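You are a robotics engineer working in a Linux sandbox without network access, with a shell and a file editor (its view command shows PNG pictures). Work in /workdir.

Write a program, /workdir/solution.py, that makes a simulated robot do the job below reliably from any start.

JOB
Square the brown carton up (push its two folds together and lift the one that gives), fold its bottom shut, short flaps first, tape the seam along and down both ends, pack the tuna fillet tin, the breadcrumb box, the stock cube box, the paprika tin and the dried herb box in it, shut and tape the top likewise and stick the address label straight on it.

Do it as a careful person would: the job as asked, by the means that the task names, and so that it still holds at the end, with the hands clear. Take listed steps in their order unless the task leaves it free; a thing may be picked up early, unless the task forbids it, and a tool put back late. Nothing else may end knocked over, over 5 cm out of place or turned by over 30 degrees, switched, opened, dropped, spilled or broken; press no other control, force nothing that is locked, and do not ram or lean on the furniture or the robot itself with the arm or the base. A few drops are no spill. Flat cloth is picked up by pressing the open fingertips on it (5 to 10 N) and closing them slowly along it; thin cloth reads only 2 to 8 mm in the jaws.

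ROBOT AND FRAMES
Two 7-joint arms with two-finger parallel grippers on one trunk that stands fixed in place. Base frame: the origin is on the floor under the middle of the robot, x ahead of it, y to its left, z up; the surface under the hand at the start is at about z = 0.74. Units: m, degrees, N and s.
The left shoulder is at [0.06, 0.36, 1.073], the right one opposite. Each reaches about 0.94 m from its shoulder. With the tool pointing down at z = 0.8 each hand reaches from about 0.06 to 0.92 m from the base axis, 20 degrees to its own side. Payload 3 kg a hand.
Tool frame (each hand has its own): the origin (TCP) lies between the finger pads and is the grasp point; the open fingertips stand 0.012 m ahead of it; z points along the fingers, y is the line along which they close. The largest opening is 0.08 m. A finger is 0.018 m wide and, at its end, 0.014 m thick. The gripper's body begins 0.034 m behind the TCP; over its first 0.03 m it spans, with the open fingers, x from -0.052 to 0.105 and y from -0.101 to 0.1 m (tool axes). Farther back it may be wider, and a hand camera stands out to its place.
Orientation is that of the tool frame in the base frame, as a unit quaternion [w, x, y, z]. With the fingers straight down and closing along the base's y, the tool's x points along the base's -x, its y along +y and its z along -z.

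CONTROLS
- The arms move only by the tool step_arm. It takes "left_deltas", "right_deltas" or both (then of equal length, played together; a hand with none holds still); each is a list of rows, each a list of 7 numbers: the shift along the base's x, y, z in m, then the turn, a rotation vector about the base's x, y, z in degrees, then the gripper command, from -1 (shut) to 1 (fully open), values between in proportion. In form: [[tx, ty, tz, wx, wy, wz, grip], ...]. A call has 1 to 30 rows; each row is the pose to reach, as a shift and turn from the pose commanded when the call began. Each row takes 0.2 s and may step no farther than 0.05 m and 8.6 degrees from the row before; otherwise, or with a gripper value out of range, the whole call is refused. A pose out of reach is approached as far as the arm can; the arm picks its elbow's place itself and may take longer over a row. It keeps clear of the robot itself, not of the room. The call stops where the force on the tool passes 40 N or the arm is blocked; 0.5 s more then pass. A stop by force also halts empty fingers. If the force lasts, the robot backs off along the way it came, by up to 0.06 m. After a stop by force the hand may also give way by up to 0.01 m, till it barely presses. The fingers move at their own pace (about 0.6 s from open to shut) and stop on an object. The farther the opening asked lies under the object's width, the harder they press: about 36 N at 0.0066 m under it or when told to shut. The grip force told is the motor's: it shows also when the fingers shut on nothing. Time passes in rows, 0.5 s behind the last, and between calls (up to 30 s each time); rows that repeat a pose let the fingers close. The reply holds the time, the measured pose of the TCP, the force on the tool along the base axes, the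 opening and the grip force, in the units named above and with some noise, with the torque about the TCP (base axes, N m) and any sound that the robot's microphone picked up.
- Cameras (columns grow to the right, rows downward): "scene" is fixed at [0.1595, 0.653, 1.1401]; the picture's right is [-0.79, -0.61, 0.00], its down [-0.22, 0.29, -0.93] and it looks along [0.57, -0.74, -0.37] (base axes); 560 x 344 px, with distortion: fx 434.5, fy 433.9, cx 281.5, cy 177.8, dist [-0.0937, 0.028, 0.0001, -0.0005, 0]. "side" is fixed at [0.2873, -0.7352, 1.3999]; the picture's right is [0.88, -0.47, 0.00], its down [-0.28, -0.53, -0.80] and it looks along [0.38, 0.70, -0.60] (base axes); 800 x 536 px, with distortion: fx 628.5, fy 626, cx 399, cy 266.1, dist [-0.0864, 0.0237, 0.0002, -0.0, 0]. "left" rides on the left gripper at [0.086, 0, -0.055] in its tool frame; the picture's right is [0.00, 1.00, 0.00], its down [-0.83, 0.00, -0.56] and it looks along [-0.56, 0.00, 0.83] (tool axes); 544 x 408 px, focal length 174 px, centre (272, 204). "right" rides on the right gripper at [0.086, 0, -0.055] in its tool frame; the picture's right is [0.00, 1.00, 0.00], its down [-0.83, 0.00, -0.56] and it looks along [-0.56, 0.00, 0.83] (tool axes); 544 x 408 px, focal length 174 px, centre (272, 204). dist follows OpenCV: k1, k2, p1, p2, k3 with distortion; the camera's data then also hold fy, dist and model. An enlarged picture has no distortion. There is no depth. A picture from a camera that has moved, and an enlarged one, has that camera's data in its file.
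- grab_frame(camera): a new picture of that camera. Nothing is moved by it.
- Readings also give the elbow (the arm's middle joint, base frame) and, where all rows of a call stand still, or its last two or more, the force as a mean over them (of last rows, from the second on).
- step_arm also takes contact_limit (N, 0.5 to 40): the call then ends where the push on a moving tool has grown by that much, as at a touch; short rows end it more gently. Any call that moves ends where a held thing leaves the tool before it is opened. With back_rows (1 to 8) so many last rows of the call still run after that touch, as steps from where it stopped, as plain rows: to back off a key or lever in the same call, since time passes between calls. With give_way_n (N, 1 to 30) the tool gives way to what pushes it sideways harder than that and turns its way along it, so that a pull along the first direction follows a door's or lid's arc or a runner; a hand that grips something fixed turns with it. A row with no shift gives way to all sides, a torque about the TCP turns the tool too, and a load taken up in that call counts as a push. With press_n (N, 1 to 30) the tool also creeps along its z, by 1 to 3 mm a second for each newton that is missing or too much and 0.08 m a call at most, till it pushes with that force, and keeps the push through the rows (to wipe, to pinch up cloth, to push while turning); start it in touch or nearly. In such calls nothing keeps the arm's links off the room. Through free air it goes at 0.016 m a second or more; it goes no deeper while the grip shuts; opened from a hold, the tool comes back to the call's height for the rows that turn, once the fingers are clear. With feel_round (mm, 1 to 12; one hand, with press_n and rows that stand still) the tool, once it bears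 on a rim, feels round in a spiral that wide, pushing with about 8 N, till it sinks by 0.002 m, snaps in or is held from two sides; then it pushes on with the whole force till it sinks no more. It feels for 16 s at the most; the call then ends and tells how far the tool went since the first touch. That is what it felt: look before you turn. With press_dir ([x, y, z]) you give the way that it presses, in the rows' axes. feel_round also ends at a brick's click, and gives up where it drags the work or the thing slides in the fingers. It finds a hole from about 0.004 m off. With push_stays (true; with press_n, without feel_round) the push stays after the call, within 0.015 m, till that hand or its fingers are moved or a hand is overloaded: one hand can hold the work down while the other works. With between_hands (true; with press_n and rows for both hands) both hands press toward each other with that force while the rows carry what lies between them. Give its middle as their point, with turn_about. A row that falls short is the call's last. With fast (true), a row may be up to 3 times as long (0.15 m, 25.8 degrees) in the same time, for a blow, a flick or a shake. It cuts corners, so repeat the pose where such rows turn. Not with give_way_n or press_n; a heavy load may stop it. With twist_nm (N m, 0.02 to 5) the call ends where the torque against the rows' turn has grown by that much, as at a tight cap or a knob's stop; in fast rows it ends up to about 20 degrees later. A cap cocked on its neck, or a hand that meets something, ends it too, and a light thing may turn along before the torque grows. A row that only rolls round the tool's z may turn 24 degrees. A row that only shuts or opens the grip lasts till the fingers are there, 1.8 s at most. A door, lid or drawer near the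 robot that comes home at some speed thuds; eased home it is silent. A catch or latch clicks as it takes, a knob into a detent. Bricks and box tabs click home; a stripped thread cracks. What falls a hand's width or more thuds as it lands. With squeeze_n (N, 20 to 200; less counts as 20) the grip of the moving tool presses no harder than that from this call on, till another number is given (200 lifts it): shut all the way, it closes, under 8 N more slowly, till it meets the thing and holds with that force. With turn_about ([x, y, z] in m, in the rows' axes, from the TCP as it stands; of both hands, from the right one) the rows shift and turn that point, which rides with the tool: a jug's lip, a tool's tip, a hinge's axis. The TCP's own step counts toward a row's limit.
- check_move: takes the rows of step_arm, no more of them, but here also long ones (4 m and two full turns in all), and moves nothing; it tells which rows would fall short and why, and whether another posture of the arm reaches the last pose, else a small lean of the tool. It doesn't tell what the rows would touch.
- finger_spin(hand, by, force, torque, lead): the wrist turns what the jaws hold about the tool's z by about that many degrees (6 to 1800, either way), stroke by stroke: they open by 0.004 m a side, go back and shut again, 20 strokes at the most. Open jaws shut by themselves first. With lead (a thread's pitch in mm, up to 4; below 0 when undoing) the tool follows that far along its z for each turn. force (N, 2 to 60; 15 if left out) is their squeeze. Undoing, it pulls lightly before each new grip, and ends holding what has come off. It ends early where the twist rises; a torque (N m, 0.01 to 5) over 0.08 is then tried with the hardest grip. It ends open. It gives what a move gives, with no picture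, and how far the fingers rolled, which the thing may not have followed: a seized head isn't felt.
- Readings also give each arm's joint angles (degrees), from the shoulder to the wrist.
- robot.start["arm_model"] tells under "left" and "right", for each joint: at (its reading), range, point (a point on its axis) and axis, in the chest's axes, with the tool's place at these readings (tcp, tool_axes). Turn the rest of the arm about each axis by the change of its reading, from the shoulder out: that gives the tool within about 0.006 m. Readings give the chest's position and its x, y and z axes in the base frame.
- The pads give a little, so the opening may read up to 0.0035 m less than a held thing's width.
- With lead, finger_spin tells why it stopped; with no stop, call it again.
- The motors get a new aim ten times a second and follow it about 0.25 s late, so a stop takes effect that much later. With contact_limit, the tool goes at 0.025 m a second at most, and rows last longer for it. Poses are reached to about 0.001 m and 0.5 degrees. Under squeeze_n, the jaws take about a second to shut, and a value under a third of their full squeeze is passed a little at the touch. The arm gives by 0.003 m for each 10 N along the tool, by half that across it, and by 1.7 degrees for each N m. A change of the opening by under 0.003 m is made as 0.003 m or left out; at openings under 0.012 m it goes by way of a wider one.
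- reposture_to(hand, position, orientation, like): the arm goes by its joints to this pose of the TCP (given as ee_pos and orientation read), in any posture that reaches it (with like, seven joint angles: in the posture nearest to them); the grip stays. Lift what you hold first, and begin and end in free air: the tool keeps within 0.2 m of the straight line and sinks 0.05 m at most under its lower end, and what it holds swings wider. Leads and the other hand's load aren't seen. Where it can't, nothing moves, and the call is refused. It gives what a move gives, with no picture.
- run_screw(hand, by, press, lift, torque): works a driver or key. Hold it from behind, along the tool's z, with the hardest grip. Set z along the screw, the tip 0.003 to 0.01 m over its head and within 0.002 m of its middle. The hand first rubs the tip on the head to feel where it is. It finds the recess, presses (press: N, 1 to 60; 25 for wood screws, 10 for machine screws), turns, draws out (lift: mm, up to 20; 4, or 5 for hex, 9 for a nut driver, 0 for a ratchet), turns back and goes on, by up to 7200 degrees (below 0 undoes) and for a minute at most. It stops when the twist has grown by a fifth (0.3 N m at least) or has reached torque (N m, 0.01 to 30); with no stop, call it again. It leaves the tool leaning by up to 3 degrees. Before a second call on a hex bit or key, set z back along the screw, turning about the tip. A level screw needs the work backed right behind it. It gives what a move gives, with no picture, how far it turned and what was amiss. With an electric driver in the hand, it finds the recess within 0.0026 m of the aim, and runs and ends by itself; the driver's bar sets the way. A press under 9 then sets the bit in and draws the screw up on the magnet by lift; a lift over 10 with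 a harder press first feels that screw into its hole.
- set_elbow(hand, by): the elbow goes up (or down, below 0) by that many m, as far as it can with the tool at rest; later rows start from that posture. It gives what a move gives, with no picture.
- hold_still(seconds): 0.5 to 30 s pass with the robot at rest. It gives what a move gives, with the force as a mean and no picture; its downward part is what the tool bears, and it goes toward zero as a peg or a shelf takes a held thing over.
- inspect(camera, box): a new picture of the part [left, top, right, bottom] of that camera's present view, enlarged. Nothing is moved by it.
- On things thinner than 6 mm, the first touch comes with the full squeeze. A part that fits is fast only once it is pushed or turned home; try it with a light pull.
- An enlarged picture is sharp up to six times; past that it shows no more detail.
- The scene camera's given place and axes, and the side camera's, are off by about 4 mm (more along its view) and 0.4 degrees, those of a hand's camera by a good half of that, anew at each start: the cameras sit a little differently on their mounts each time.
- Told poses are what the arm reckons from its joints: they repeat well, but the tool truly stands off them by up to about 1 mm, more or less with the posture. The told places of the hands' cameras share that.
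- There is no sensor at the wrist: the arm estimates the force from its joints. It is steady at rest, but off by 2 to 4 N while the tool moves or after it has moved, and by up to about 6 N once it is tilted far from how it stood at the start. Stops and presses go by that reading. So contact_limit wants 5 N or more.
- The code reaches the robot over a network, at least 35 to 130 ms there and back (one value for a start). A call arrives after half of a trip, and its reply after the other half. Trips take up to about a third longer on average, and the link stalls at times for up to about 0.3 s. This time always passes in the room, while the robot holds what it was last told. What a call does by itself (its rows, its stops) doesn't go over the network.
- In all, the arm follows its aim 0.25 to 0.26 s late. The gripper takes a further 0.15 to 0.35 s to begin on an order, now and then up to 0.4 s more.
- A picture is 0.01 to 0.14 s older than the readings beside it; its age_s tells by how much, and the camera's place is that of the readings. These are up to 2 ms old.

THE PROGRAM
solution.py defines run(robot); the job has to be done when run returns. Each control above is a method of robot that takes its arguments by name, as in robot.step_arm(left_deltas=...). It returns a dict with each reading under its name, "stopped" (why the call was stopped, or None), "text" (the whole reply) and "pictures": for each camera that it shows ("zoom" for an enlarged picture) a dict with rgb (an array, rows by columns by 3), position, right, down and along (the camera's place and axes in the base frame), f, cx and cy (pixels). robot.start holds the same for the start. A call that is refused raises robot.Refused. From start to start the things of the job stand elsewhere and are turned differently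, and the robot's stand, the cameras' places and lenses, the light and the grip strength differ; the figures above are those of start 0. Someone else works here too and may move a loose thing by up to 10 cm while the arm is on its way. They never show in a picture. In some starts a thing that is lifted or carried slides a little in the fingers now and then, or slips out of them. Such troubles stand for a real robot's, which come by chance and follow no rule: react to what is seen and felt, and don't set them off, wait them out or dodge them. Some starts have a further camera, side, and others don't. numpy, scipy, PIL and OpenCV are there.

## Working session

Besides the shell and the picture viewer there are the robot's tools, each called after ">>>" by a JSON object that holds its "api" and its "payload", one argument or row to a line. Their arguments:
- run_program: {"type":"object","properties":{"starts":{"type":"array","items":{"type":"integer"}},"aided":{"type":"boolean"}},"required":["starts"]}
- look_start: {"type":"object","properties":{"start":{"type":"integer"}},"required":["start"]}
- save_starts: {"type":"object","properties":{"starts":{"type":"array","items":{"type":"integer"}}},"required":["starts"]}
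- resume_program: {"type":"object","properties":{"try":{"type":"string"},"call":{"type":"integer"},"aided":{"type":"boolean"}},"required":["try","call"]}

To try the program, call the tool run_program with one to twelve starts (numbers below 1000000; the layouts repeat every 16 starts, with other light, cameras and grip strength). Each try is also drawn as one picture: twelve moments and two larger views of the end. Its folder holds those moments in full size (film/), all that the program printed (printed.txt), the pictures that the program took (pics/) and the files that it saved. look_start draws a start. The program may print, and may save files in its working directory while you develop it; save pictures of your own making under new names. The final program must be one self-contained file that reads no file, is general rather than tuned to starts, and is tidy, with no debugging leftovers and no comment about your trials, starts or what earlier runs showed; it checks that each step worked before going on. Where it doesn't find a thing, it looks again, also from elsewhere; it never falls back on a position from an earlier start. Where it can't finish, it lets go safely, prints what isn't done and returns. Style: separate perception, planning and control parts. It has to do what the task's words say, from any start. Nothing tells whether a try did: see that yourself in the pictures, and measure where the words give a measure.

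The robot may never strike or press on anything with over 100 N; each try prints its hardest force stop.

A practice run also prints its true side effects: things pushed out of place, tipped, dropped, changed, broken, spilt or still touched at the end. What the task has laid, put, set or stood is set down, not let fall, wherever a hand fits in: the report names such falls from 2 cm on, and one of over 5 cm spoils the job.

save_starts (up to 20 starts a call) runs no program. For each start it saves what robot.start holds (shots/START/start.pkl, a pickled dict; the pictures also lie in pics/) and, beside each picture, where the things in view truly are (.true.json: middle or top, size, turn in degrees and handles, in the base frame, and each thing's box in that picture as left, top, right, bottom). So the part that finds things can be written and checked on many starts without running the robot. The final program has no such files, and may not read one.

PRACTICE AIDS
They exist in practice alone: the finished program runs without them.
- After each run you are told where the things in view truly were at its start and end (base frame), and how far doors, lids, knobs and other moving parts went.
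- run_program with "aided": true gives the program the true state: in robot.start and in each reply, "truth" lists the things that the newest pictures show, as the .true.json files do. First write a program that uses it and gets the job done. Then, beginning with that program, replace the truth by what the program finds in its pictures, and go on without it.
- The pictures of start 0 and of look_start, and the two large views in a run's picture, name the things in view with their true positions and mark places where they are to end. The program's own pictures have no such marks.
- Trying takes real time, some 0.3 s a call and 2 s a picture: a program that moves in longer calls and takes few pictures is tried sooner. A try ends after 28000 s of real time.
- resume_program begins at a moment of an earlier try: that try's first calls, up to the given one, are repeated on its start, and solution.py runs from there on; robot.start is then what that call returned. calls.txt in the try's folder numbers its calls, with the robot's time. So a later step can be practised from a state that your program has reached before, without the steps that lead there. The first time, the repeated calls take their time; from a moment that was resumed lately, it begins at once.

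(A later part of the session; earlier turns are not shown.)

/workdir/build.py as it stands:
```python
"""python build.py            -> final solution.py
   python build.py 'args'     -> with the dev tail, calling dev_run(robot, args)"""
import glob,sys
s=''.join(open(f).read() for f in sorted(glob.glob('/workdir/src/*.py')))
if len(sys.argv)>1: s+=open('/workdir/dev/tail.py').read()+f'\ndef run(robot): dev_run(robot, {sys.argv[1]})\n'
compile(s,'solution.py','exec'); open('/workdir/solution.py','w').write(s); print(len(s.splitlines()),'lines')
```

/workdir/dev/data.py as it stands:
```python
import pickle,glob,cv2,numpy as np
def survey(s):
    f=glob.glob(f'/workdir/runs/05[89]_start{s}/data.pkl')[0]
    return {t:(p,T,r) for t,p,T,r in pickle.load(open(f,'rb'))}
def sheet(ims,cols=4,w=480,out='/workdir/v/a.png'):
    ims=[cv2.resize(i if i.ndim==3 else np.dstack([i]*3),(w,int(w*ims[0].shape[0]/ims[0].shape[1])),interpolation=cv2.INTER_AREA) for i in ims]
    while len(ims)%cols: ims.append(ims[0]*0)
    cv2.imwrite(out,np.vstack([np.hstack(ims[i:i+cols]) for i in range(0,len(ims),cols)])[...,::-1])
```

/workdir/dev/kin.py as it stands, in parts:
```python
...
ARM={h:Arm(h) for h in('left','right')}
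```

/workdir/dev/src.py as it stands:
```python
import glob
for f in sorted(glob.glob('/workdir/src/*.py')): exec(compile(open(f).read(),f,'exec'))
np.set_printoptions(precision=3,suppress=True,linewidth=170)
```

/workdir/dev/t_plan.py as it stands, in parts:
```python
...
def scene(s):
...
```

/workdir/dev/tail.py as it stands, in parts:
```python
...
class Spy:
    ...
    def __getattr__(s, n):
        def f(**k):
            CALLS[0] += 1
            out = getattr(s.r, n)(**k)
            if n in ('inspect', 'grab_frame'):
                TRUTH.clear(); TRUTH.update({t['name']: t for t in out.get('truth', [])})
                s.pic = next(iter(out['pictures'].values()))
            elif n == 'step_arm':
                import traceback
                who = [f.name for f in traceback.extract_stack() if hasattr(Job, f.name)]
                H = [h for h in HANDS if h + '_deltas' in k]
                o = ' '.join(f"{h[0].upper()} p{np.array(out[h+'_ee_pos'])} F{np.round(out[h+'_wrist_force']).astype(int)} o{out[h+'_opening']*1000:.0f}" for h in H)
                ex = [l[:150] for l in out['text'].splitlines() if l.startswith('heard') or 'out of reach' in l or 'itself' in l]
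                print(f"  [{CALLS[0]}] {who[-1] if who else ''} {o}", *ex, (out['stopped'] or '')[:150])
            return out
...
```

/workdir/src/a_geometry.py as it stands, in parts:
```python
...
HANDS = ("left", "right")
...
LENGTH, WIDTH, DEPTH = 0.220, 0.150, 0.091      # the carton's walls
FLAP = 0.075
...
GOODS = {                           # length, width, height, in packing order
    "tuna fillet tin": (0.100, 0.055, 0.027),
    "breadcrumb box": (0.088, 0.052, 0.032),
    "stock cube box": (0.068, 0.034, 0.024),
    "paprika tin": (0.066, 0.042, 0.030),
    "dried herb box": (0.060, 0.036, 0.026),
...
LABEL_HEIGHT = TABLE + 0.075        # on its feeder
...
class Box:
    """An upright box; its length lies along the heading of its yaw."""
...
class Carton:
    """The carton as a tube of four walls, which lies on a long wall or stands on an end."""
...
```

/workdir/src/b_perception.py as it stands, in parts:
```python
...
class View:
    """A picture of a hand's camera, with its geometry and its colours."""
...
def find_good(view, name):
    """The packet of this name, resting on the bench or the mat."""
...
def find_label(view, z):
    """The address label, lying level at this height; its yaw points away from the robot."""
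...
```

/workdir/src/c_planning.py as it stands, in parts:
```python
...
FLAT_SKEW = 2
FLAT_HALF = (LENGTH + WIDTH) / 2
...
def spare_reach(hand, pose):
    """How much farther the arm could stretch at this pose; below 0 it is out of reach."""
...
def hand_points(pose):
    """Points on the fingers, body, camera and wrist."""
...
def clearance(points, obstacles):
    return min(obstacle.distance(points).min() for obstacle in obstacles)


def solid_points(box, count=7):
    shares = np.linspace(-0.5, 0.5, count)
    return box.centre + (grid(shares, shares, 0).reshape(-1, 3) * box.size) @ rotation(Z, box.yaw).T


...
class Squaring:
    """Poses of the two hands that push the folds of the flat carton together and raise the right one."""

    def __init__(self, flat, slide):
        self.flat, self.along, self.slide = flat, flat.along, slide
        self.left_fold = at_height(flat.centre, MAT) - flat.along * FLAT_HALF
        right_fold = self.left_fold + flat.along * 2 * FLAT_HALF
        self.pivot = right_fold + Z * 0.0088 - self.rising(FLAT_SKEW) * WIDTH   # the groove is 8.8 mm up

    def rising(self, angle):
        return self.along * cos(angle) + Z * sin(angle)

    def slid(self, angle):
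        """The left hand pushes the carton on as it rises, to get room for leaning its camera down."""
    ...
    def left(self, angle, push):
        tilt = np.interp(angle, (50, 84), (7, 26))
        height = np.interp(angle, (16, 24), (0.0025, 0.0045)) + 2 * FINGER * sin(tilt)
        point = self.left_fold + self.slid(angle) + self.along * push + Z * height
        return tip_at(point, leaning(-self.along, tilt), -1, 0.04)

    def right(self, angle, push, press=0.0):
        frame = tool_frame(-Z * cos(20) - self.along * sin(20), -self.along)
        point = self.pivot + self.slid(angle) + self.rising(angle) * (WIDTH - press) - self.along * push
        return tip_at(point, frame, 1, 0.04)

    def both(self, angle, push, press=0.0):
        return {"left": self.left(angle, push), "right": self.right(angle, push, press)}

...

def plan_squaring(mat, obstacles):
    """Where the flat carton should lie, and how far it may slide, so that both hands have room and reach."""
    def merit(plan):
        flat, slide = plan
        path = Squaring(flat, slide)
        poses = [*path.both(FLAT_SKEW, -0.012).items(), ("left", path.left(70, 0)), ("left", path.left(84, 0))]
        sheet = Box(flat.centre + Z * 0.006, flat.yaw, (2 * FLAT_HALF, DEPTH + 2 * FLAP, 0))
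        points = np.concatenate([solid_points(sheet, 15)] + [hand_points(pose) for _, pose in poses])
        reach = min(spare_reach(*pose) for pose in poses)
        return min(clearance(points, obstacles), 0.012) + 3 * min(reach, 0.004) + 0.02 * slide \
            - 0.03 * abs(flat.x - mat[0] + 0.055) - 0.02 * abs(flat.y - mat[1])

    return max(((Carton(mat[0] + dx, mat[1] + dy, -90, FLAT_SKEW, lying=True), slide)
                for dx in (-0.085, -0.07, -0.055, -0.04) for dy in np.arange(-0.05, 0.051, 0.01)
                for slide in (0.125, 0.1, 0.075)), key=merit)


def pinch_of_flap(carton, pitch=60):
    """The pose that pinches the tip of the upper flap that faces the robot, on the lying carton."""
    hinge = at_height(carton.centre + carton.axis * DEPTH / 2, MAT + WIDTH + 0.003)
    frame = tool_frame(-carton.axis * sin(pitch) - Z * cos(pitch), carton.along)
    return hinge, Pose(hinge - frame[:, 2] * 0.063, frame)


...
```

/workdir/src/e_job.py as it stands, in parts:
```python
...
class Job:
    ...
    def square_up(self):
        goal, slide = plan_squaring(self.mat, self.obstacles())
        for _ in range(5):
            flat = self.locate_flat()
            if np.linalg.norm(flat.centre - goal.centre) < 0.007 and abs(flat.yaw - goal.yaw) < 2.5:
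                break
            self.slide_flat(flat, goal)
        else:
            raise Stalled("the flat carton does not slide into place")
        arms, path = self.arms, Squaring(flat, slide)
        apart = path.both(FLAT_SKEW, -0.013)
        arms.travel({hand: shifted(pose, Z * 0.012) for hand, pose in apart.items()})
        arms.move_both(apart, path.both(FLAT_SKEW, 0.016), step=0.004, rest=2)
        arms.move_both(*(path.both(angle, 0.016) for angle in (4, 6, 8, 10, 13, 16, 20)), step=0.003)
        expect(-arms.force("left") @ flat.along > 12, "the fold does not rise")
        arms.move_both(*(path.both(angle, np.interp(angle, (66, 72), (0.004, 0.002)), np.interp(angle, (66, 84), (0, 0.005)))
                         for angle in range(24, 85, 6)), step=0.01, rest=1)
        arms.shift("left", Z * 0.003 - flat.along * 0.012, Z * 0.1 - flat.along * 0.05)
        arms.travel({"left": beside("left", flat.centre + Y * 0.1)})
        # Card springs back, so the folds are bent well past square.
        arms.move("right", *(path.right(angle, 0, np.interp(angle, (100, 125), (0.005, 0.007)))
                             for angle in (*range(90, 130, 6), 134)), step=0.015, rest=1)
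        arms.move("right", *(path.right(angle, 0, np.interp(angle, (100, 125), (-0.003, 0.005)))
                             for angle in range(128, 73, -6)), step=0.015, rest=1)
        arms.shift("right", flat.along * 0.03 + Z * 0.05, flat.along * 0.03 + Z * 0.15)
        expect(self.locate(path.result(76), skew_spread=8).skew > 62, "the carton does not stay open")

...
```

>>> {"api": "run_program", "payload": {
  "starts": [1],
  "aided": true
}}

```text
start 1: the program ran to its end; ended at 192 s after 90 calls; force stops 0; side effects: rk carton back bottom is still touched; rk carton front bottom is still touched; rk gun is still touched; picture: runs/060_start1/film.png
truly, at the start (base frame, m): brown carton middle [0.673, -0.21, 0.744], turned -84.0 degrees; tuna fillet tin middle [0.571, 0.124, 0.753], turned -96.0 degrees; brown carton inside top [0.634, -0.214, 0.82], turned -84.0 degrees; breadcrumb box middle [0.705, 0.108, 0.756], turned -94.0 degrees; stock cube box middle [0.563, -0.001, 0.752], turned -91.0 degrees; paprika tin middle [0.633, 0.008, 0.755], turned -75.0 degrees; dried herb box middle [0.736, 0.013, 0.753], turned -85.0 degrees; address label middle [0.839, 0.1, 0.815], turned -114.0 degrees; slim hot pepper tuna can middle [0.605, 0.263, 0.768], turned -65.0 degrees; brown carton back bottom flap middle [0.605, -0.368, 0.753], turned to 0.0 degrees (shut 90.0, open 0.0); brown carton right bottom flap middle [0.612, -0.402, 0.746], turned to -0.0 degrees (shut 90.0, open 0.0); slim sweet corn tuna can middle [0.688, 0.263, 0.768], turned -65.0 degrees; slim sweet corn tuna can middle [0.605, 0.345, 0.768], turned -125.0 degrees; brown carton front bottom flap middle [0.59, -0.219, 0.744], turned to 0.0 degrees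 (shut 90.0, open 0.0); brown carton back wall middle [0.688, -0.36, 0.753], turned to 178.0 degrees (shut 90.0, open 0.0); brown carton left bottom flap middle [0.59, -0.183, 0.75], turned to 0.0 degrees (shut 90.0, open 0.0)
truly, at the end (base frame, m): brown carton middle [0.62, -0.237, 0.863], turned 178.0 degrees; tuna fillet tin middle [0.571, 0.124, 0.753], turned -96.0 degrees; brown carton inside top [0.618, -0.314, 0.903], turned 178.0 degrees; breadcrumb box middle [0.705, 0.108, 0.756], turned -94.0 degrees; stock cube box middle [0.563, -0.001, 0.752], turned -91.0 degrees; paprika tin middle [0.633, 0.008, 0.755], turned -75.0 degrees; dried herb box middle [0.736, 0.013, 0.753], turned -85.0 degrees; address label middle [0.839, 0.1, 0.815], turned -114.0 degrees; brown carton right bottom flap middle [0.545, -0.311, 0.905], turned to 89.8 degrees (shut 90.0, open 0.0); red tape gun middle [0.737, -0.606, 1.055], turned -12.0 degrees; brown carton front bottom flap middle [0.619, -0.275, 0.909], turned to 90.1 degrees (shut 90.0, open 0.0); brown carton right wall middle [0.506, -0.311, 0.863], turned to 90.2 degrees (shut 90.0, open 0.0); brown carton back bottom flap middle [0.617, -0.352, 0.909], turned to 90.1 degrees (shut 90.0, open 0.0); brown carton back wall middle [0.616, -0.391, 0.863], turned to 89.8 degrees (shut 90.0, open 0.0); brown carton left bottom flap middle [0.692, -0.316, 0.905], turned to 89.8 degrees (shut 90.0, open 0.0); brown carton right top flap middle [0.507, -0.31, 0.783], turned to 0.3 degrees (shut 90.0, open 0.0)
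truly, parts that move: brown carton back bottom flap turns from 90 (shut) to 0 (open) degrees: 0 at the start, -87.7 to 90.3 on the way, 90.1 at the end; brown carton right bottom flap turns from 90 (shut) to 0 (open) degrees: -0 at the start, -0 to 120.4 on the way, 89.8 at the end; brown carton front bottom flap turns from 90 (shut) to 0 (open) degrees: 0 at the start, -88.8 to 90.3 on the way, 90.1 at the end; brown carton back wall turns from 90 (shut) to 0 (open) degrees: 178 at the start, 45.6 to 178 on the way, 89.8 at the end; brown carton left bottom flap turns from 90 (shut) to 0 (open) degrees: 0 at the start, 0 to 120.8 on the way, 89.8 at the end; brown carton right wall turns from 90 (shut) to 0 (open) degrees: 2 at the start, 2 to 134.4 on the way, 90.2 at the end; brown carton left wall turns from 90 (shut) to 0 (open) degrees: 2 at the start, 2 to 90.2 on the way, 90.2 at the end; brown carton left top flap turns from 90 (shut) to 0 (open) degrees: 0 at the start, 0 to 0 on the way, 0 at the end
292  0.965] F[-1  1  0] o0 
  [57] fold_short_flaps R p[ 0.575 -0.293  1.056] F[-2  0 -2] o0 
  [58] locate L p[ 0.626 -0.123  1.11 ] F[-1  0  0] o80 R p[ 0.627 -0.462  1.11 ] F[-2  0  0] o80 
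   LOCATE [60] seen (0.6236,-0.3030) yaw 1.9 skew 86.1 flaps [  3 -46  59 -41] | true (0.6225,-0.3095) yaw -2.0 skew 86.9 flaps [  0 -44  62 -43]
  [61] fold_short_flaps R p[ 0.738 -0.293  0.997] F[-2 -2  0] o0 
  [62] fold_short_flaps R p[ 0.662 -0.286  0.919] F[-1 -1  2] o0 
  [63] fold_short_flaps R p[ 0.677 -0.288  0.888] F[-4 -2  1] o0 
  [64] fold_short_flaps R p[ 0.68  -0.288  0.966] F[-4 -1 -2] o0 
  [65] fold_short_flaps R p[ 0.68  -0.288  1.056] F[-4 -1 -2] o0 
  [66] locate L p[ 0.622 -0.139  1.11 ] F[0 0 3] o80 R p[ 0.623 -0.479  1.11 ] F[-1 -1  0] o80 
   LOCATE [68] seen (0.6218,-0.3108) yaw -2.0 skew 86.8 flaps [ 64 -43  62 -43] | true (0.6250,-0.3105) yaw -2.0 skew 86.8 flaps [ 64 -44  62 -43]
== 4 shut and tape the bottom [68] t=141.5 real 189
  [69] shut_long_flaps R p[ 0.621 -0.35   0.964] F[-1  0  1] o80 
  [70] shut_long_flaps R p[ 0.621 -0.349  0.919] F[-2  2  1] o80 
  [71] fold_long_flap L p[ 0.634 -0.164  0.933] F[-2 -1  2] o60 
  [72] fold_long_flap L p[ 0.631 -0.278  0.928] F[-2  1  7] o60 
  [73] shut_long_flaps R p[ 0.616 -0.5    1.039] F[-2 -1 -1] o80 
  [74] fold_long_flap R p[ 0.666 -0.459  0.934] F[-3 -1 -1] o60 
  [75] fold_long_flap R p[ 0.671 -0.344  0.927] F[-1 -5  5] o60 
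  [76] shut_long_flaps R p[ 0.67  -0.344  0.925] F[-1 -6 13] o60 
  [77] shut_long_flaps L p[ 0.554 -0.305  0.929] F[ 1 -1  6] o60 
  [78] shut_long_flaps L p[ 0.554 -0.306  0.925] F[ 1 -2 11] o60 
  [79] shut_long_flaps R p[ 0.667 -0.421  0.999] F[-1  0  0] o60 
  [80] locate R p[ 0.626 -0.48   1.11 ] F[-1 -1  0] o80 
   LOCATE [81] seen (0.6229,-0.3166) yaw -2.2 skew 84.4 flaps [89 90 90 88] | true (0.6180,-0.3140) yaw -2.0 skew 90.2 flaps [90 90 90 90]
  [82] search R p[ 0.661 -0.607  1.05 ] F[-3  0 -1] o80 
  [84] take_gun R p[ 0.655 -0.668  0.916] F[-2 -1  1] o50 
  [86] take_gun R p[ 0.664 -0.666  0.811] F[-1  0 -1] o50 
  [87] take_gun R p[ 0.664 -0.666  0.766] F[-3  0  1] o50 
  [88] take_gun R p[ 0.664 -0.666  0.766] F[-1  0  1] o22 
  [89] take_gun R p[ 0.664 -0.666  1.016] F[-1  1 -6] o22 
  [90] lay_tape R p[ 0.691 -0.612  1.049] F[-3 -1 -4] o22 right hand out of reach, approached as far as the arm can: row 8 (row 8: joint 1 at its end (1 is at the shoulder); short by 0.011 m and 7.0 degrees) 
STALLED shut and tape the bottom a pose was out of reach
```

```bash
cd /workdir; head -62 runs/060_start1/printed.txt | cut -c1-200; cd dev; python - <<'EOF'
from kin import *
for h in ARM: print(h,ARM[h].rng.tolist(),ARM[h].at); print(np.round(ARM[h].pt,3).tolist()); print(np.round(ARM[h].ax,2).tolist())
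EOF
```

```text
== 0 look the bench over [0] t=0.0 real 0
  [1] survey L p[0.6  0.15 1.05] F[-2 -1  0] o80 R p[ 0.6  -0.3   1.05] F[-2  1  0] o80 
  [4] survey L p[ 0.638 -0.122  1.11 ] F[-2 -1 -1] o80 R p[ 0.637 -0.463  1.11 ] F[-2 -2  0] o80 
  [7] search R p[ 0.659 -0.608  1.05 ] F[-2 -2  0] o80 
  [9] search L p[0.68  0.073 1.05 ] F[-1 -1  1] o80 
== 1 square the carton up [10] t=14.6 real 18
  [11] locate_flat R p[ 0.62  -0.277  1.05 ] F[-3 -1  0] o80 
   LOCATE [12] seen (0.6778,-0.2824) yaw -84.3 skew 2.0 flaps [0 0 0 0] | true (0.6808,-0.2845) yaw -84.0 skew 2.0 flaps [0 0 0 0]
  [13] slide_flat R p[ 0.681 -0.285  0.77 ] F[-1  0 -1] o80 
  [14] slide_flat R p[ 0.681 -0.284  0.767] F[-4 -2  6] o80 
  [15] slide_flat R p[ 0.643 -0.279  0.767] F[ 2 -1  8] o80 
  [16] slide_flat R p[ 0.64  -0.278  0.863] F[-2 -2 -2] o80 
  [17] locate_flat R p[ 0.62  -0.277  1.05 ] F[-1 -1  0] o80 
   LOCATE [18] seen (0.6423,-0.2767) yaw -89.0 skew 2.0 flaps [0 0 0 0] | true (0.6453,-0.2799) yaw -89.0 skew 2.0 flaps [0 0 0 0]
  [19] square_up L p[ 0.642 -0.072  0.769] F[ 0 -1  0] o40 R p[ 0.649 -0.491  0.77 ] F[-1 -2 -2] o40 
  [20] square_up L p[ 0.646 -0.087  0.757] F[-2 29  5] o40 R p[ 0.648 -0.478  0.762] F[ -2 -28   1] o40 
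  [21] square_up L p[ 0.646 -0.087  0.757] F[ 0 29  2] o40 R p[ 0.649 -0.467  0.811] F[  0 -28   8] o40 
  [22] square_up L p[ 0.647 -0.203  0.761] F[-2 13  0] o40 R p[ 0.65  -0.472  0.904] F[ -2 -11   8] o40 
  [23] square_up L p[ 0.643 -0.158  0.861] F[-2  2  1] o40 
  [24] square_up L p[ 0.646 -0.011  1.11 ] F[-1 -2  1] o80 
  [25] square_up R p[ 0.646 -0.353  0.857] F[-1 -2 -2] o40 
  [26] square_up R p[ 0.649 -0.471  0.904] F[ 0 -3  7] o40 
  [27] square_up R p[ 0.649 -0.499  1.051] F[-2 -2 -4] o40 
  [28] locate L p[ 0.647 -0.157  1.11 ] F[ 0 -1  0] o80 R p[ 0.647 -0.516  1.103] F[-1 -1 -1] o80 
  [29] locate L p[ 0.647 -0.177  1.109] F[-2  1  2] o80 R p[ 0.647 -0.518  1.111] F[-2  2 -1] o80 
   LOCATE [31] seen (0.6424,-0.3406) yaw -89.0 skew 73.0 flaps [ 1  3  0 -9] | true (0.6464,-0.3382) yaw -89.0 skew 73.6 flaps [0 0 0 0]
== 2 stand the carton on end [31] t=68.1 real 92
  [32] stand_up L p[0.634 0.028 1.11 ] F[-2 -1  1] o80 R p[ 0.477 -0.342  1.027] F[-1 -2 -1] o80 
  [33] stand_up R p[ 0.539 -0.34   0.913] F[-2  0  0] o80 
  [34] stand_up R p[ 0.547 -0.34   0.926] F[ 0 -2 -2] o4 
  [35] stand_up R p[ 0.72  -0.337  1.016] F[-2 -1  0] o3 
  [36] stand_up R p[ 0.634 -0.369  0.998] F[-1  0 -1] o2 
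  [37] stand_up R p[ 0.634 -0.369  0.992] F[-2 -1  2] o2 stopped in row 3 (right hand): the force on the tool changed by as much as was asked; the commanded pose now lies on the row's line, as far alo
  [38] stand_up R p[ 0.634 -0.369  0.992] F[-2 -1  2] o40 
  [39] stand_up R p[ 0.633 -0.37   1.063] F[-1  0  0] o40 
  [40] locate L p[ 0.634 -0.122  1.11 ] F[0 1 2] o80 R p[ 0.634 -0.461  1.109] F[-3 -2 -1] o80 
   LOCATE [42] seen (0.6236,-0.2965) yaw 6.6 skew 74.6 flaps [-7 -3  2 -3] | true (0.6260,-0.2955) yaw 6.0 skew 74.3 flaps [0 0 0 0]
== 3 fold the bottom's short flaps [42] t=91.4 real 123
  [43] locate L p[ 0.626 -0.125  1.11 ] F[-1 -1  0] o80 R p[ 0.627 -0.465  1.109] F[ 0  0 -2] o80 
   LOCATE [45] seen (0.6231,-0.2965) yaw 6.5 skew 74.6 flaps [ 1 -3  2 -4] | true (0.6260,-0.2955) yaw 6.0 skew 74.3 flaps [0 0 0 0]
  [46] spread_long_flaps L p[ 0.64  -0.236  0.981] F[-1 -1  1] o50 R p[ 0.612 -0.352  0.98 ] F[0 0 1] o50 
  [47] spread_long_flaps L p[ 0.631 -0.158  0.927] F[-2 -3  5] o50 R p[ 0.621 -0.431  0.928] F[-2  2  3] o50 
  [48] spread_long_flaps L p[ 0.636 -0.205  0.975] F[-1  0  3] o50 R p[ 0.615 -0.383  0.974] F[-1 -1  1] o50 
  [49] spread_long_flaps L p[ 0.636 -0.185  1.056] F[-2 -2  1] o50 R p[ 0.616 -0.403  1.054] F[ 0  0 -1] o50 
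  [50] locate L p[ 0.626 -0.125  1.11 ] F[-2 -1  1] o80 R p[ 0.627 -0.465  1.11 ] F[-2 -2  0] o80 
   LOCATE [52] seen (0.6232,-0.2952) yaw 6.1 skew 75.9 flaps [  1 -43   2 -43] | true (0.6265,-0.2940) yaw 6.0 skew 75.7 flaps [  0 -44   0 -44]
  [53] fold_short_flaps R p[ 0.517 -0.284  0.996] F[-1  0  1] o0 
  [54] fold_short_flaps R p[ 0.593 -0.296  0.919] F[-2  0  2] o0 
  [55] fold_short_flaps R p[ 0.577 -0.293  0.887] F[ 0 -4  1] o0 
  [56] fold_short_flaps R p[ 0.575 -0.292  0.965] F[-1  1  0] o0 
  [57] fold_short_flaps R p[ 0.575 -0.293  1.056] F[-2  0 -2] o0 
  [58] locate L p[ 0.626 -0.123  1.11 ] F[-1  0  0] o80 R p[ 0.627 -0.462  1.11 ] F[-2  0  0] o80 
   LOCATE [60] seen (0.6236,-0.3030) yaw 1.9 skew 86.1 flaps [  3 -46  59 -41] | true (0.6225,-0.3095) yaw -2.0 skew 86.9 flaps [  0 -44  62 -43]
  [61] fold_short_flaps R p[ 0.738 -0.293  0.997] F[-2 -2  0] o0 
  [62] fold_short_flaps R p[ 0.662 -0.286  0.919] F[-1 -1  2] o0 
  [63] fold_short_flaps R p[ 0.677 -0.288  0.888] F[-4 -2  1] o0 
  [64] fold_short_flaps R p[ 0.68  -0.288  0.966] F[-4 -1 -2] o0 
  [65] fold_short_flaps R p[ 0.68  -0.288  1.056] F[-4 -1 -2] o0 
  [66] locate L p[ 0.622 -0.139  1.11 ] F[0 0 3] o80 R p[ 0.623 -0.479  1.11 ] F[-1 -1  0] o80 
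   LOCATE [68] seen (0.6218,-0.3108) yaw -2.0 skew 86.8 flaps [ 64 -43  62 -43] | true (0.6250,-0.3105) yaw -2.0 skew 86.8 flaps [ 64 -44  62 -43]
== 4 shut and tape the bottom [68] t=141.5 real 189
  [69] shut_long_flaps R p[ 0.621 -0.35   0.964] F[-1  0  1] o80 
left [[-164.0, 164.0], [-99.0, 99.0], [-164.0, 164.0], [6.0, 174.0], [-164.0, 164.0], [-33.0, 179.0], [-209.0, 119.0]] [  8.59 -15.85   7.83 144.14   2.71  51.59  14.43]
[[0.06, 0.36, 1.073], [0.06, 0.36, 1.073], [-0.026, 0.373, 1.377], [0.05, 0.35, 1.399], [0.39, 0.259, 1.225], [0.39, 0.259, 1.225], [0.476, 0.237, 1.118]]
[[0.0, 0.0, -1.0], [0.15, 0.99, 0.0], [0.27, -0.04, -0.96], [0.28, 0.96, 0.04], [-0.76, 0.19, 0.62], [0.25, 0.97, 0.0], [-0.0, -0.0, 1.0]]
right [[-164.0, 164.0], [-99.0, 99.0], [-164.0, 164.0], [6.0, 174.0], [-164.0, 164.0], [-33.0, 179.0], [-209.0, 119.0]] [ 15.89  -5.78   5.26 140.3    0.74  45.48  20.57]
[[0.06, -0.36, 1.073], [0.06, -0.36, 1.073], [0.029, -0.369, 1.387], [0.106, -0.339, 1.396], [0.416, -0.221, 1.185], [0.416, -0.221, 1.185], [0.498, -0.19, 1.078]]
[[0.0, 0.0, 1.0], [-0.27, 0.96, 0.0], [-0.1, -0.03, 0.99], [-0.36, 0.93, -0.01], [0.67, 0.25, -0.7], [-0.35, 0.94, -0.0], [-0.0, -0.0, -1.0]]
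```

```bash
cd /workdir; python - <<'EOF'
p='dev/tail.py'; s=open(p).read()
s=s.replace('''o{out[h+'_opening']*1000:.0f}" for h in H)''','''o{out[h+'_opening']*1000:.0f} q{','.join(str(round(q)) for q in out[h+'_joint angles'])}" for h in H)''')
s=s.replace("elif n == 'step_arm':","elif n in ('step_arm', 'reposture_to', 'set_elbow'):")
s=s.replace("H = [h for h in HANDS if h + '_deltas' in k]","H = [h for h in HANDS if h + '_deltas' in k or k.get('hand') == h]")
s=s.replace("(out['stopped'] or '')[:150])","(out['stopped'] or '')[:90])")
open(p,'w').write(s)
EOF
cat > solution.py <<'EOF'
def run(robot):
    print(robot.start['left_joint angles'],robot.start['right_joint angles'],robot.start['right_elbow']); print(robot.start['text'])
EOF
```

```text
(no output)
```

>>> {"api": "resume_program", "payload": {
  "try": "060_start1",
  "call": 89
}}

```text
start 1: the program ran to its end; ended at 189 s after 0 calls; force stops 0; side effects: rk carton back bottom is still touched; rk carton front bottom is still touched; rk gun is still touched; picture: runs/061_start1/film.png
truly, at the start (base frame, m): brown carton middle [0.673, -0.21, 0.744], turned -84.0 degrees; tuna fillet tin middle [0.571, 0.124, 0.753], turned -96.0 degrees; brown carton inside top [0.634, -0.214, 0.82], turned -84.0 degrees; breadcrumb box middle [0.705, 0.108, 0.756], turned -94.0 degrees; stock cube box middle [0.563, -0.001, 0.752], turned -91.0 degrees; paprika tin middle [0.633, 0.008, 0.755], turned -75.0 degrees; dried herb box middle [0.736, 0.013, 0.753], turned -85.0 degrees; address label middle [0.839, 0.1, 0.815], turned -114.0 degrees; slim hot pepper tuna can middle [0.605, 0.263, 0.768], turned -65.0 degrees; brown carton back bottom flap middle [0.605, -0.368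, 0.753], turned to 0.0 degrees (shut 90.0, open 0.0); brown carton right bottom flap middle [0.612, -0.402, 0.746], turned to -0.0 degrees (shut 90.0, open 0.0); slim sweet corn tuna can middle [0.688, 0.263, 0.768], turned -65.0 degrees; slim sweet corn tuna can middle [0.605, 0.345, 0.768], turned -125.0 degrees; brown carton front bottom flap middle [0.59, -0.219, 0.744], turned to 0.0 degrees (shut 90.0, open 0.0); brown carton back wall middle [0.688, -0.36, 0.753], turned to 178.0 degrees (shut 90.0, open 0.0); brown carton left bottom flap middle [0.59, -0.183, 0.75], turned to 0.0 degrees (shut 90.0, open 0.0)
truly, at the end (base frame, m): brown carton middle [0.62, -0.237, 0.863], turned 178.0 degrees; tuna fillet tin middle [0.571, 0.124, 0.753], turned -96.0 degrees; brown carton inside top [0.618, -0.314, 0.903], turned 178.0 degrees; breadcrumb box middle [0.705, 0.108, 0.756], turned -94.0 degrees; stock cube box middle [0.563, -0.001, 0.752], turned -91.0 degrees; paprika tin middle [0.633, 0.008, 0.755], turned -75.0 degrees; dried herb box middle [0.736, 0.013, 0.753], turned -85.0 degrees; address label middle [0.839, 0.1, 0.815], turned -114.0 degrees; brown carton right bottom flap middle [0.545, -0.311, 0.905], turned to 89.8 degrees (shut 90.0, open 0.0); red tape gun middle [0.702, -0.639, 1.018], turned 13.0 degrees; brown carton front bottom flap middle [0.619, -0.275, 0.909], turned to 90.1 degrees (shut 90.0, open 0.0); brown carton right wall middle [0.506, -0.311, 0.863], turned to 90.2 degrees (shut 90.0, open 0.0); brown carton back bottom flap middle [0.617, -0.353, 0.909], turned to 90.1 degrees (shut 90.0, open 0.0); brown carton back wall middle [0.616, -0.391, 0.863], turned to 89.8 degrees (shut 90.0, open 0.0); brown carton left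 bottom flap middle [0.692, -0.316, 0.905], turned to 89.8 degrees (shut 90.0, open 0.0); brown carton right top flap middle [0.507, -0.31, 0.783], turned to 0.3 degrees (shut 90.0, open 0.0)
truly, parts that move: brown carton back bottom flap turns from 90 (shut) to 0 (open) degrees: 0 at the start, -87.7 to 90.3 on the way, 90.1 at the end; brown carton right bottom flap turns from 90 (shut) to 0 (open) degrees: -0 at the start, -0 to 120.4 on the way, 89.8 at the end; brown carton front bottom flap turns from 90 (shut) to 0 (open) degrees: 0 at the start, -88.8 to 90.3 on the way, 90.1 at the end; brown carton back wall turns from 90 (shut) to 0 (open) degrees: 178 at the start, 45.6 to 178 on the way, 89.8 at the end; brown carton left bottom flap turns from 90 (shut) to 0 (open) degrees: 0 at the start, 0 to 120.8 on the way, 89.8 at the end; brown carton right wall turns from 90 (shut) to 0 (open) degrees: 2 at the start, 2 to 134.4 on the way, 90.2 at the end; brown carton left wall turns from 90 (shut) to 0 (open) degrees: 2 at the start, 2 to 90.2 on the way, 90.2 at the end; brown carton left top flap turns from 90 (shut) to 0 (open) degrees: 0 at the start, 0 to 0 on the way, 0 at the end
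[66.0, 49.6, -13.5, 86.0, 17.4, 0.7, -2.9] [-155.4, -51.7, 106.8, 88.0, 49.4, 78.5, -66.3] [0.3319, -0.323, 1.25]
t: 189.4
left_ee_pos: [0.5534, -0.307, 0.9252]
left_orientation: [0.353, 0.367, 0.846, -0.156]
left_wrist_force: [1.1, -4.5, 10.6]
left_wrist_torque: [0.39, 0.09, 0.35]
left_opening: 0.0602
left_grasp_force: 0.1
left_joint angles: [66.0, 49.6, -13.5, 86.0, 17.4, 0.7, -2.9]
left_elbow: [0.1969, 0.1012, 1.217]
right_ee_pos: [0.6635, -0.6659, 1.0156]
right_orientation: [-0.007, -0.115, 0.993, -0.002]
right_wrist_force: [-1.1, 0.8, -5.9]
right_wrist_torque: [-0.3, 0.12, -0.04]
right_opening: 0.0218
right_grasp_force: 36.7
right_joint angles: [-155.4, -51.7, 106.8, 88.0, 49.4, 78.5, -66.3]
right_elbow: [0.3319, -0.323, 1.25]
right joints allow a turn about the tool's z of: [190.0, -150.0]
chest position: [0.0001, -0.0001, 1.073]
chest axes: [[1.0, 0.0, -0.0001], [0.0, 1.0, 0.0001], [0.0001, -0.0001, 1.0]]
```

```bash
cd /workdir; python build.py 'oracle=True,last=3'
```

```text
1653 lines
```

>>> {"api": "run_program", "payload": {
  "starts": [14],
  "aided": true
}}

```text
start 14: the program ran to its end; ended at 55 s after 28 calls; force stops 0; side effects: rk carton right is still touched; rk carton back is still touched; rk carton left is still touched; picture: runs/062_start14/film.png
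truly, at the start (base frame, m): brown carton middle [0.692, -0.336, 0.744], turned -90.0 degrees; tuna fillet tin middle [0.591, 0.018, 0.753], turned -126.0 degrees; brown carton inside top [0.652, -0.336, 0.82], turned -90.0 degrees; breadcrumb box middle [0.708, 0.046, 0.756], turned -103.0 degrees; stock cube box middle [0.546, -0.128, 0.752], turned -86.0 degrees; paprika tin middle [0.61, -0.102, 0.755], turned 83.0 degrees; dried herb box middle [0.75, -0.07, 0.753], turned -74.0 degrees; address label middle [0.838, -0.078, 0.815], turned -103.0 degrees; brown carton back bottom flap middle [0.609, -0.486, 0.753], turned to 0.0 degrees (shut 90.0, open 0.0); brown carton right bottom flap middle [0.613, -0.521, 0.746], turned to -0.0 degrees (shut 90.0, open 0.0); brown carton front bottom flap middle [0.608, -0.336, 0.744], turned to 0.0 degrees (shut 90.0, open 0.0); brown carton left bottom flap middle [0.612, -0.301, 0.75], turned to 0.0 degrees (shut 90.0, open 0.0); brown carton back wall middle [0.692, -0.486, 0.753], turned to 178.0 degrees (shut 90.0, open 0.0); brown carton right wall middle [0.693, -0.521, 0.746], turned to 2.0 degrees (shut 90.0, open 0.0); brown carton left wall middle [0.692, -0.301, 0.75], turned to 2.0 degrees (shut 90.0, open 0.0); stepped side middle [0.735, 0.41, 0.835], turned 0.0 degrees
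truly, at the end (base frame, m): brown carton middle [0.616, -0.354, 0.744], turned -90.0 degrees; tuna fillet tin middle [0.591, 0.018, 0.753], turned -126.0 degrees; brown carton inside top [0.577, -0.354, 0.821], turned -90.0 degrees; breadcrumb box middle [0.708, 0.046, 0.756], turned -103.0 degrees; stock cube box middle [0.546, -0.128, 0.752], turned -86.0 degrees; paprika tin middle [0.61, -0.102, 0.755], turned 83.0 degrees; dried herb box middle [0.75, -0.07, 0.753], turned -74.0 degrees; address label middle [0.838, -0.078, 0.815], turned -103.0 degrees; brown carton left wall middle [0.617, -0.295, 0.802], turned to 46.2 degrees (shut 90.0, open 0.0); brown carton right wall middle [0.615, -0.518, 0.798], turned to 46.2 degrees (shut 90.0, open 0.0); brown carton left top flap middle [0.697, -0.296, 0.802], turned to 0.0 degrees (shut 90.0, open 0.0); brown carton left bottom flap middle [0.537, -0.294, 0.802], turned to 0.0 degrees (shut 90.0, open 0.0); brown carton right bottom flap middle [0.535, -0.517, 0.798], turned to -0.0 degrees (shut 90.0, open 0.0); brown carton right top flap middle [0.695, -0.518, 0.798], turned to -0.0 degrees (shut 90.0, open 0.0); brown carton back wall middle [0.616, -0.459, 0.856], turned to 133.8 degrees (shut 90.0, open 0.0); brown carton back bottom flap middle [0.532, -0.458, 0.856], turned to 0.0 degrees (shut 90.0, open 0.0)
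truly, parts that move: brown carton back bottom flap turns from 90 (shut) to 0 (open) degrees: 0 at the start, 0 to 0 on the way, 0 at the end; brown carton right bottom flap turns from 90 (shut) to 0 (open) degrees: -0 at the start, -0 to -0 on the way, -0 at the end; brown carton front bottom flap turns from 90 (shut) to 0 (open) degrees: 0 at the start, 0 to 0.1 on the way, 0.1 at the end; brown carton left bottom flap turns from 90 (shut) to 0 (open) degrees: 0 at the start, 0 to 0 on the way, 0 at the end; brown carton back wall turns from 90 (shut) to 0 (open) degrees: 178 at the start, 133.8 to 178 on the way, 133.8 at the end; brown carton right wall turns from 90 (shut) to 0 (open) degrees: 2 at the start, 2 to 46.2 on the way, 46.2 at the end; brown carton left wall turns from 90 (shut) to 0 (open) degrees: 2 at the start, 2 to 46.2 on the way, 46.2 at the end; brown carton back top flap turns from 90 (shut) to 0 (open) degrees: 0 at the start, 0 to 0 on the way, 0 at the end
[1 0 1] o80 q-5,7,27,114,-4,60,24 R p[ 0.6  -0.3   1.05] F[1 1 1] o80 q-4,0,10,121,0,58,6 
  [4] survey L p[ 0.638 -0.145  1.109] F[ 2 -1 -1] o80 q10,41,44,68,-13,66,-44 R p[ 0.638 -0.486  1.109] F[0 0 0] o80 q-19,10,1,101,19,77,-113 
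  [7] search R p[ 0.66  -0.709  1.05 ] F[0 0 0] o80 q-18,28,-15,84,8,69,-34 
  [9] search L p[ 0.68  -0.029  1.05 ] F[1 1 2] o80 q19,37,20,69,-12,75,38 
== 1 square the carton up [10] t=16.1 real 17
  [11] locate_flat R p[ 0.62  -0.379  1.05 ] F[1 0 0] o80 q3,3,-5,118,0,59,-2 
   LOCATE [12] seen (0.6923,-0.4102) yaw -90.0 skew 2.0 flaps [0 0 0 0] | true (0.6920,-0.4110) yaw -90.0 skew 2.0 flaps [0 0 0 0]
  [13] slide_flat R p[ 0.692 -0.411  0.77 ] F[ 0 -1  2] o80 q-1,41,-4,106,5,32,-8 
  [14] slide_flat R p[ 0.692 -0.411  0.767] F[-1  0  7] o80 q-1,42,-4,106,4,32,-7 
  [15] slide_flat R p[ 0.616 -0.408  0.767] F[2 0 5] o80 q-1,33,-4,124,5,24,-8 
  [16] slide_flat R p[ 0.614 -0.408  0.864] F[0 0 0] o80 q0,20,-5,126,3,34,-7 
  [17] locate_flat R p[ 0.621 -0.38   1.05 ] F[0 0 1] o80 q2,3,-4,117,0,59,-3 
   LOCATE [18] seen (0.6283,-0.4082) yaw -91.0 skew 2.0 flaps [0 0 0 0] | true (0.6277,-0.4089) yaw -91.0 skew 2.0 flaps [0 0 0 0]
  [19] slide_flat R p[ 0.628 -0.41   0.771] F[0 0 1] o80 q-1,34,-3,121,4,25,-7 
  [20] slide_flat R p[ 0.629 -0.41   0.767] F[-1  1  5] o80 q-1,34,-3,121,4,25,-7 
  [21] slide_flat R p[ 0.617 -0.408  0.767] F[4 0 6] o80 q-2,33,-3,124,4,23,-8 
  [22] slide_flat R p[ 0.615 -0.409  0.864] F[2 0 1] o80 q-1,20,-4,126,3,34,-7 
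  [23] locate_flat R p[ 0.62  -0.379  1.051] F[0 0 0] o80 q1,3,-3,117,0,59,-2 
   LOCATE [24] seen (0.6174,-0.4068) yaw -90.6 skew 2.0 flaps [0 0 0 0] | true (0.6157,-0.4079) yaw -91.0 skew 2.0 flaps [0 0 0 0]
  [25] square_up L p[ 0.62  -0.2    0.769] F[ 0 -1 -1] o40 q27,72,30,56,-29,54,-37 R p[ 0.613 -0.618  0.771] F[1 0 0] o40 q-18,43,-12,102,34,51,38 
  [26] square_up L p[ 0.625 -0.217  0.757] F[ 0 32  4] o40 q33,81,29,38,-28,61,-40 R p[ 0.611 -0.607  0.764] F[  0 -31   1] o40 q-16,42,-12,105,35,47,39 
  [27] square_up L p[ 0.625 -0.217  0.757] F[ 2 31  1] o40 q34,81,29,38,-28,61,-40 R p[ 0.612 -0.596  0.813] F[  0 -27   8] o40 q-15,36,-13,108,33,51,42 
  [28] square_up L p[ 0.618 -0.233  0.757] F[ 3  5 -2] o40 q39,88,28,23,-24,66,-43 R p[ 0.613 -0.581  0.862] F[ 0 -6  2] o40 q-13,30,-14,109,31,55,44 left hand out of reach, approached as far as the arm can: row 9 (row 9: the arm is stretched; short by 0.003 m and 0.0 degrees) 
STALLED square the carton up a pose was out of reach
```

```bash
cd /workdir; python - <<'EOF'
p='src/c_planning.py'; s=open(p).read()
s=s.replace('''    def __init__(self, flat, slide):
        self.flat, self.along, self.slide = flat, flat.along, slide
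''','''    def __init__(self, flat):
        self.flat, self.along = flat, flat.along
''')
s=s.replace('''   # the groove is 8.8 mm up
''','''   # the groove is 8.8 mm up
        for self.slide in np.arange(0.125, 0.03, -0.005):
            self.reach = min(spare_reach("left", self.left(angle, 0.004)) for angle in range(24, 85, 6))
            if self.reach > 0.004:
                break
''')
a=s.index('def plan_squaring'); b=s.index('def pinch_of_flap')
s=s[:a]+'''def plan_squaring(mat, obstacles):
    """Where the flat carton should lie, so that both hands have room and reach."""
    def merit(flat):
        path = Squaring(flat)
        poses = [*path.both(FLAT_SKEW, -0.013).values(), path.left(66, 0), path.left(84, 0)]
        sheet = Box(flat.centre + Z * 0.006, flat.yaw, (2 * FLAT_HALF, DEPTH + 2 * FLAP, 0))
        points = np.concatenate([solid_points(sheet, 15), *map(hand_points, poses)])
        return min(clearance(points, obstacles), 0.012) + 3 * min(path.reach, 0.004) + 0.02 * path.slide \\
            - 0.03 * abs(flat.x - mat[0] + 0.055) - 0.02 * abs(flat.y - mat[1])

    return max((Carton(mat[0] + dx, mat[1] + dy, -90, FLAT_SKEW, lying=True)
                for dx in (-0.085, -0.07, -0.055, -0.04) for dy in np.arange(-0.05, 0.051, 0.005)), key=merit)


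'''+s[b:]
open(p,'w').write(s)
p='src/e_job.py'; s=open(p).read()
s=s.replace("goal, slide = plan_squaring","goal = plan_squaring").replace("Squaring(flat, slide)","Squaring(flat)")
open(p,'w').write(s)
EOF
cd dev; cat > t_sq.py <<'EOF'
from t_plan import *
for s in (5,11,12,14,15):
    goods,gun,label,mat,fixed=scene(s); ob=fixed+list(goods.values()); t0=time.time()
    flat=plan_squaring(mat,ob); p=Squaring(flat)
    cl=lambda poses:round(1000*clearance(np.concatenate([hand_points(q) for q in poses]),ob))
    print(s,'flat',round(flat.x,3),round(flat.y-mat[1],3),round(p.slide,3),'clear L',cl([p.left(2,-0.013)]),[cl([p.left(a,0)]) for a in range(24,85,6)],'R',cl([p.right(2,-0.013)]),'reach',round(p.reach,4),round(time.time()-t0,1))
EOF
python t_sq.py; python - <<'EOF'
import pickle,sys
sys.path.insert(0,'/workdir/dev')
from src import *
from data import sheet
D=pickle.load(open('/workdir/runs/062_start14/data.pkl','rb'))
for d in D[:6]: print(d['who'],d['hand'],d['mount'],d['mat'])
d=D[5]; v=View(d['picture'],d['gains'],d['mount'])
for n in GOODS:
    b=find_good(v,n); print(n,b and b.centre,d['truth'].get(n,{}).get('centre'))
l=find_label(v,LABEL_HEIGHT); print(l,d['truth'].get('address label'))
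sheet([d['picture']['rgb'] for d in D[:8]])
EOF
```

```text
5 flat 0.642 0.005 0.125 clear L 9 [19, 20, 23, 24, 24, 20, 13, 7, 8, 18, 31] R 9 reach 0.0405 0.4
11 flat 0.627 -0.02 0.12 clear L 17 [22, 24, 24, 24, 24, 20, 13, 12, 22, 30, 39] R 33 reach 0.0059 0.7
12 flat 0.642 0.0 0.125 clear L 17 [20, 23, 26, 27, 25, 21, 21, 28, 37, 42, 49] R 20 reach 0.0052 0.7
14 flat 0.627 0.015 0.105 clear L 11 [19, 19, 21, 24, 24, 20, 13, 7, 0, 4, 11] R 46 reach 0.0059 1.4
15 flat 0.612 -0.015 0.125 clear L 14 [24, 24, 24, 24, 24, 20, 14, 15, 18, 27, 38] R 13 reach 0.0502 0.4
['survey'] left [0. 0. 0. 0. 0. 0.] None
['survey'] right [0. 0. 0. 0. 0. 0.] None
['survey'] left [0. 0. 0. 0. 0. 0.] [ 0.7   -0.372  0.742]
['survey'] right [0. 0. 0. 0. 0. 0.] [ 0.7   -0.372  0.742]
['survey', 'look_for_gun', 'search'] right [-0.001 -0.001  0.001  0.013  0.11   0.001] [ 0.7   -0.379  0.742]
['survey', 'look_at_goods', 'search'] left [-0.002 -0.     0.    -0.441  0.173  0.289] [ 0.7   -0.379  0.742]
tuna fillet tin [0.594 0.017 0.753] [0.591, 0.018, 0.753]
breadcrumb box [0.709 0.046 0.756] [0.708, 0.046, 0.756]
stock cube box [ 0.548 -0.128  0.752] [0.546, -0.128, 0.752]
paprika tin [ 0.612 -0.102  0.755] [0.61, -0.102, 0.755]
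dried herb box [ 0.752 -0.07   0.753] [0.75, -0.07, 0.753]
Box(centre=array([ 0.837, -0.079,  0.815]), yaw=np.float64(-13.035524849428612), size=(0.114, 0.076, 0.001)) {'name': 'address label', 'centre': [0.838, -0.078, 0.815], 'size': [0.076, 0.114, 0.0], 'yaw': -103.0, 'tilt': 0, 'foot_top_z': [0.814, 0.816]}
```

View /workdir/v/a.png

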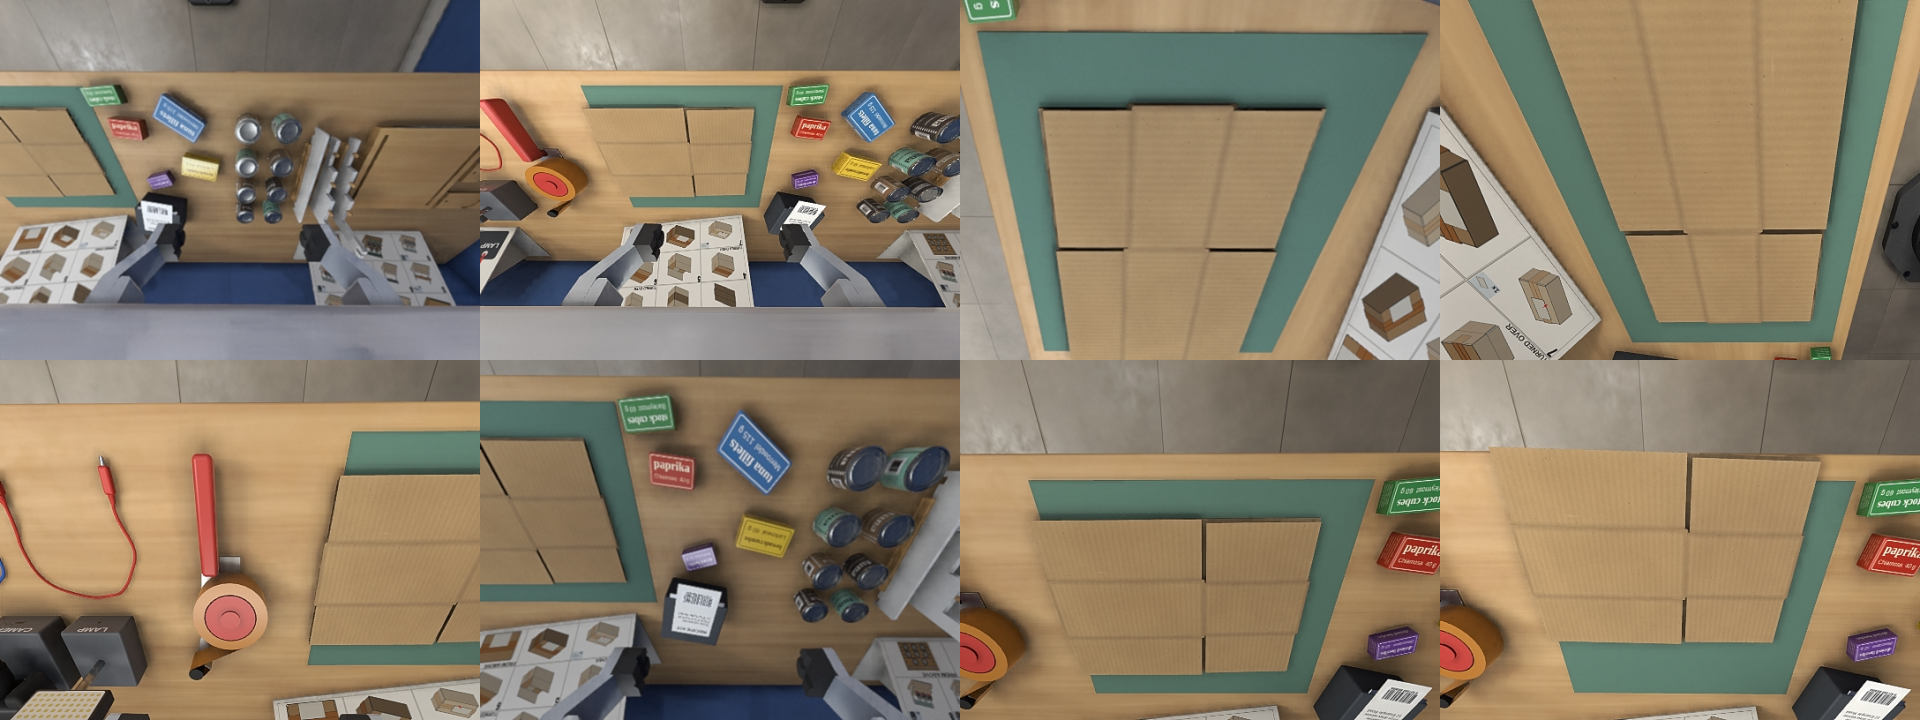

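```bash
cd /workdir; sed -i 's/values(), path.left(66, 0), path.left(84, 0)\]/values(), *(path.left(angle, 0) for angle in (66, 72, 84))]/' src/c_planning.py; python build.py 'oracle=True'
```

```text
1654 lines
```

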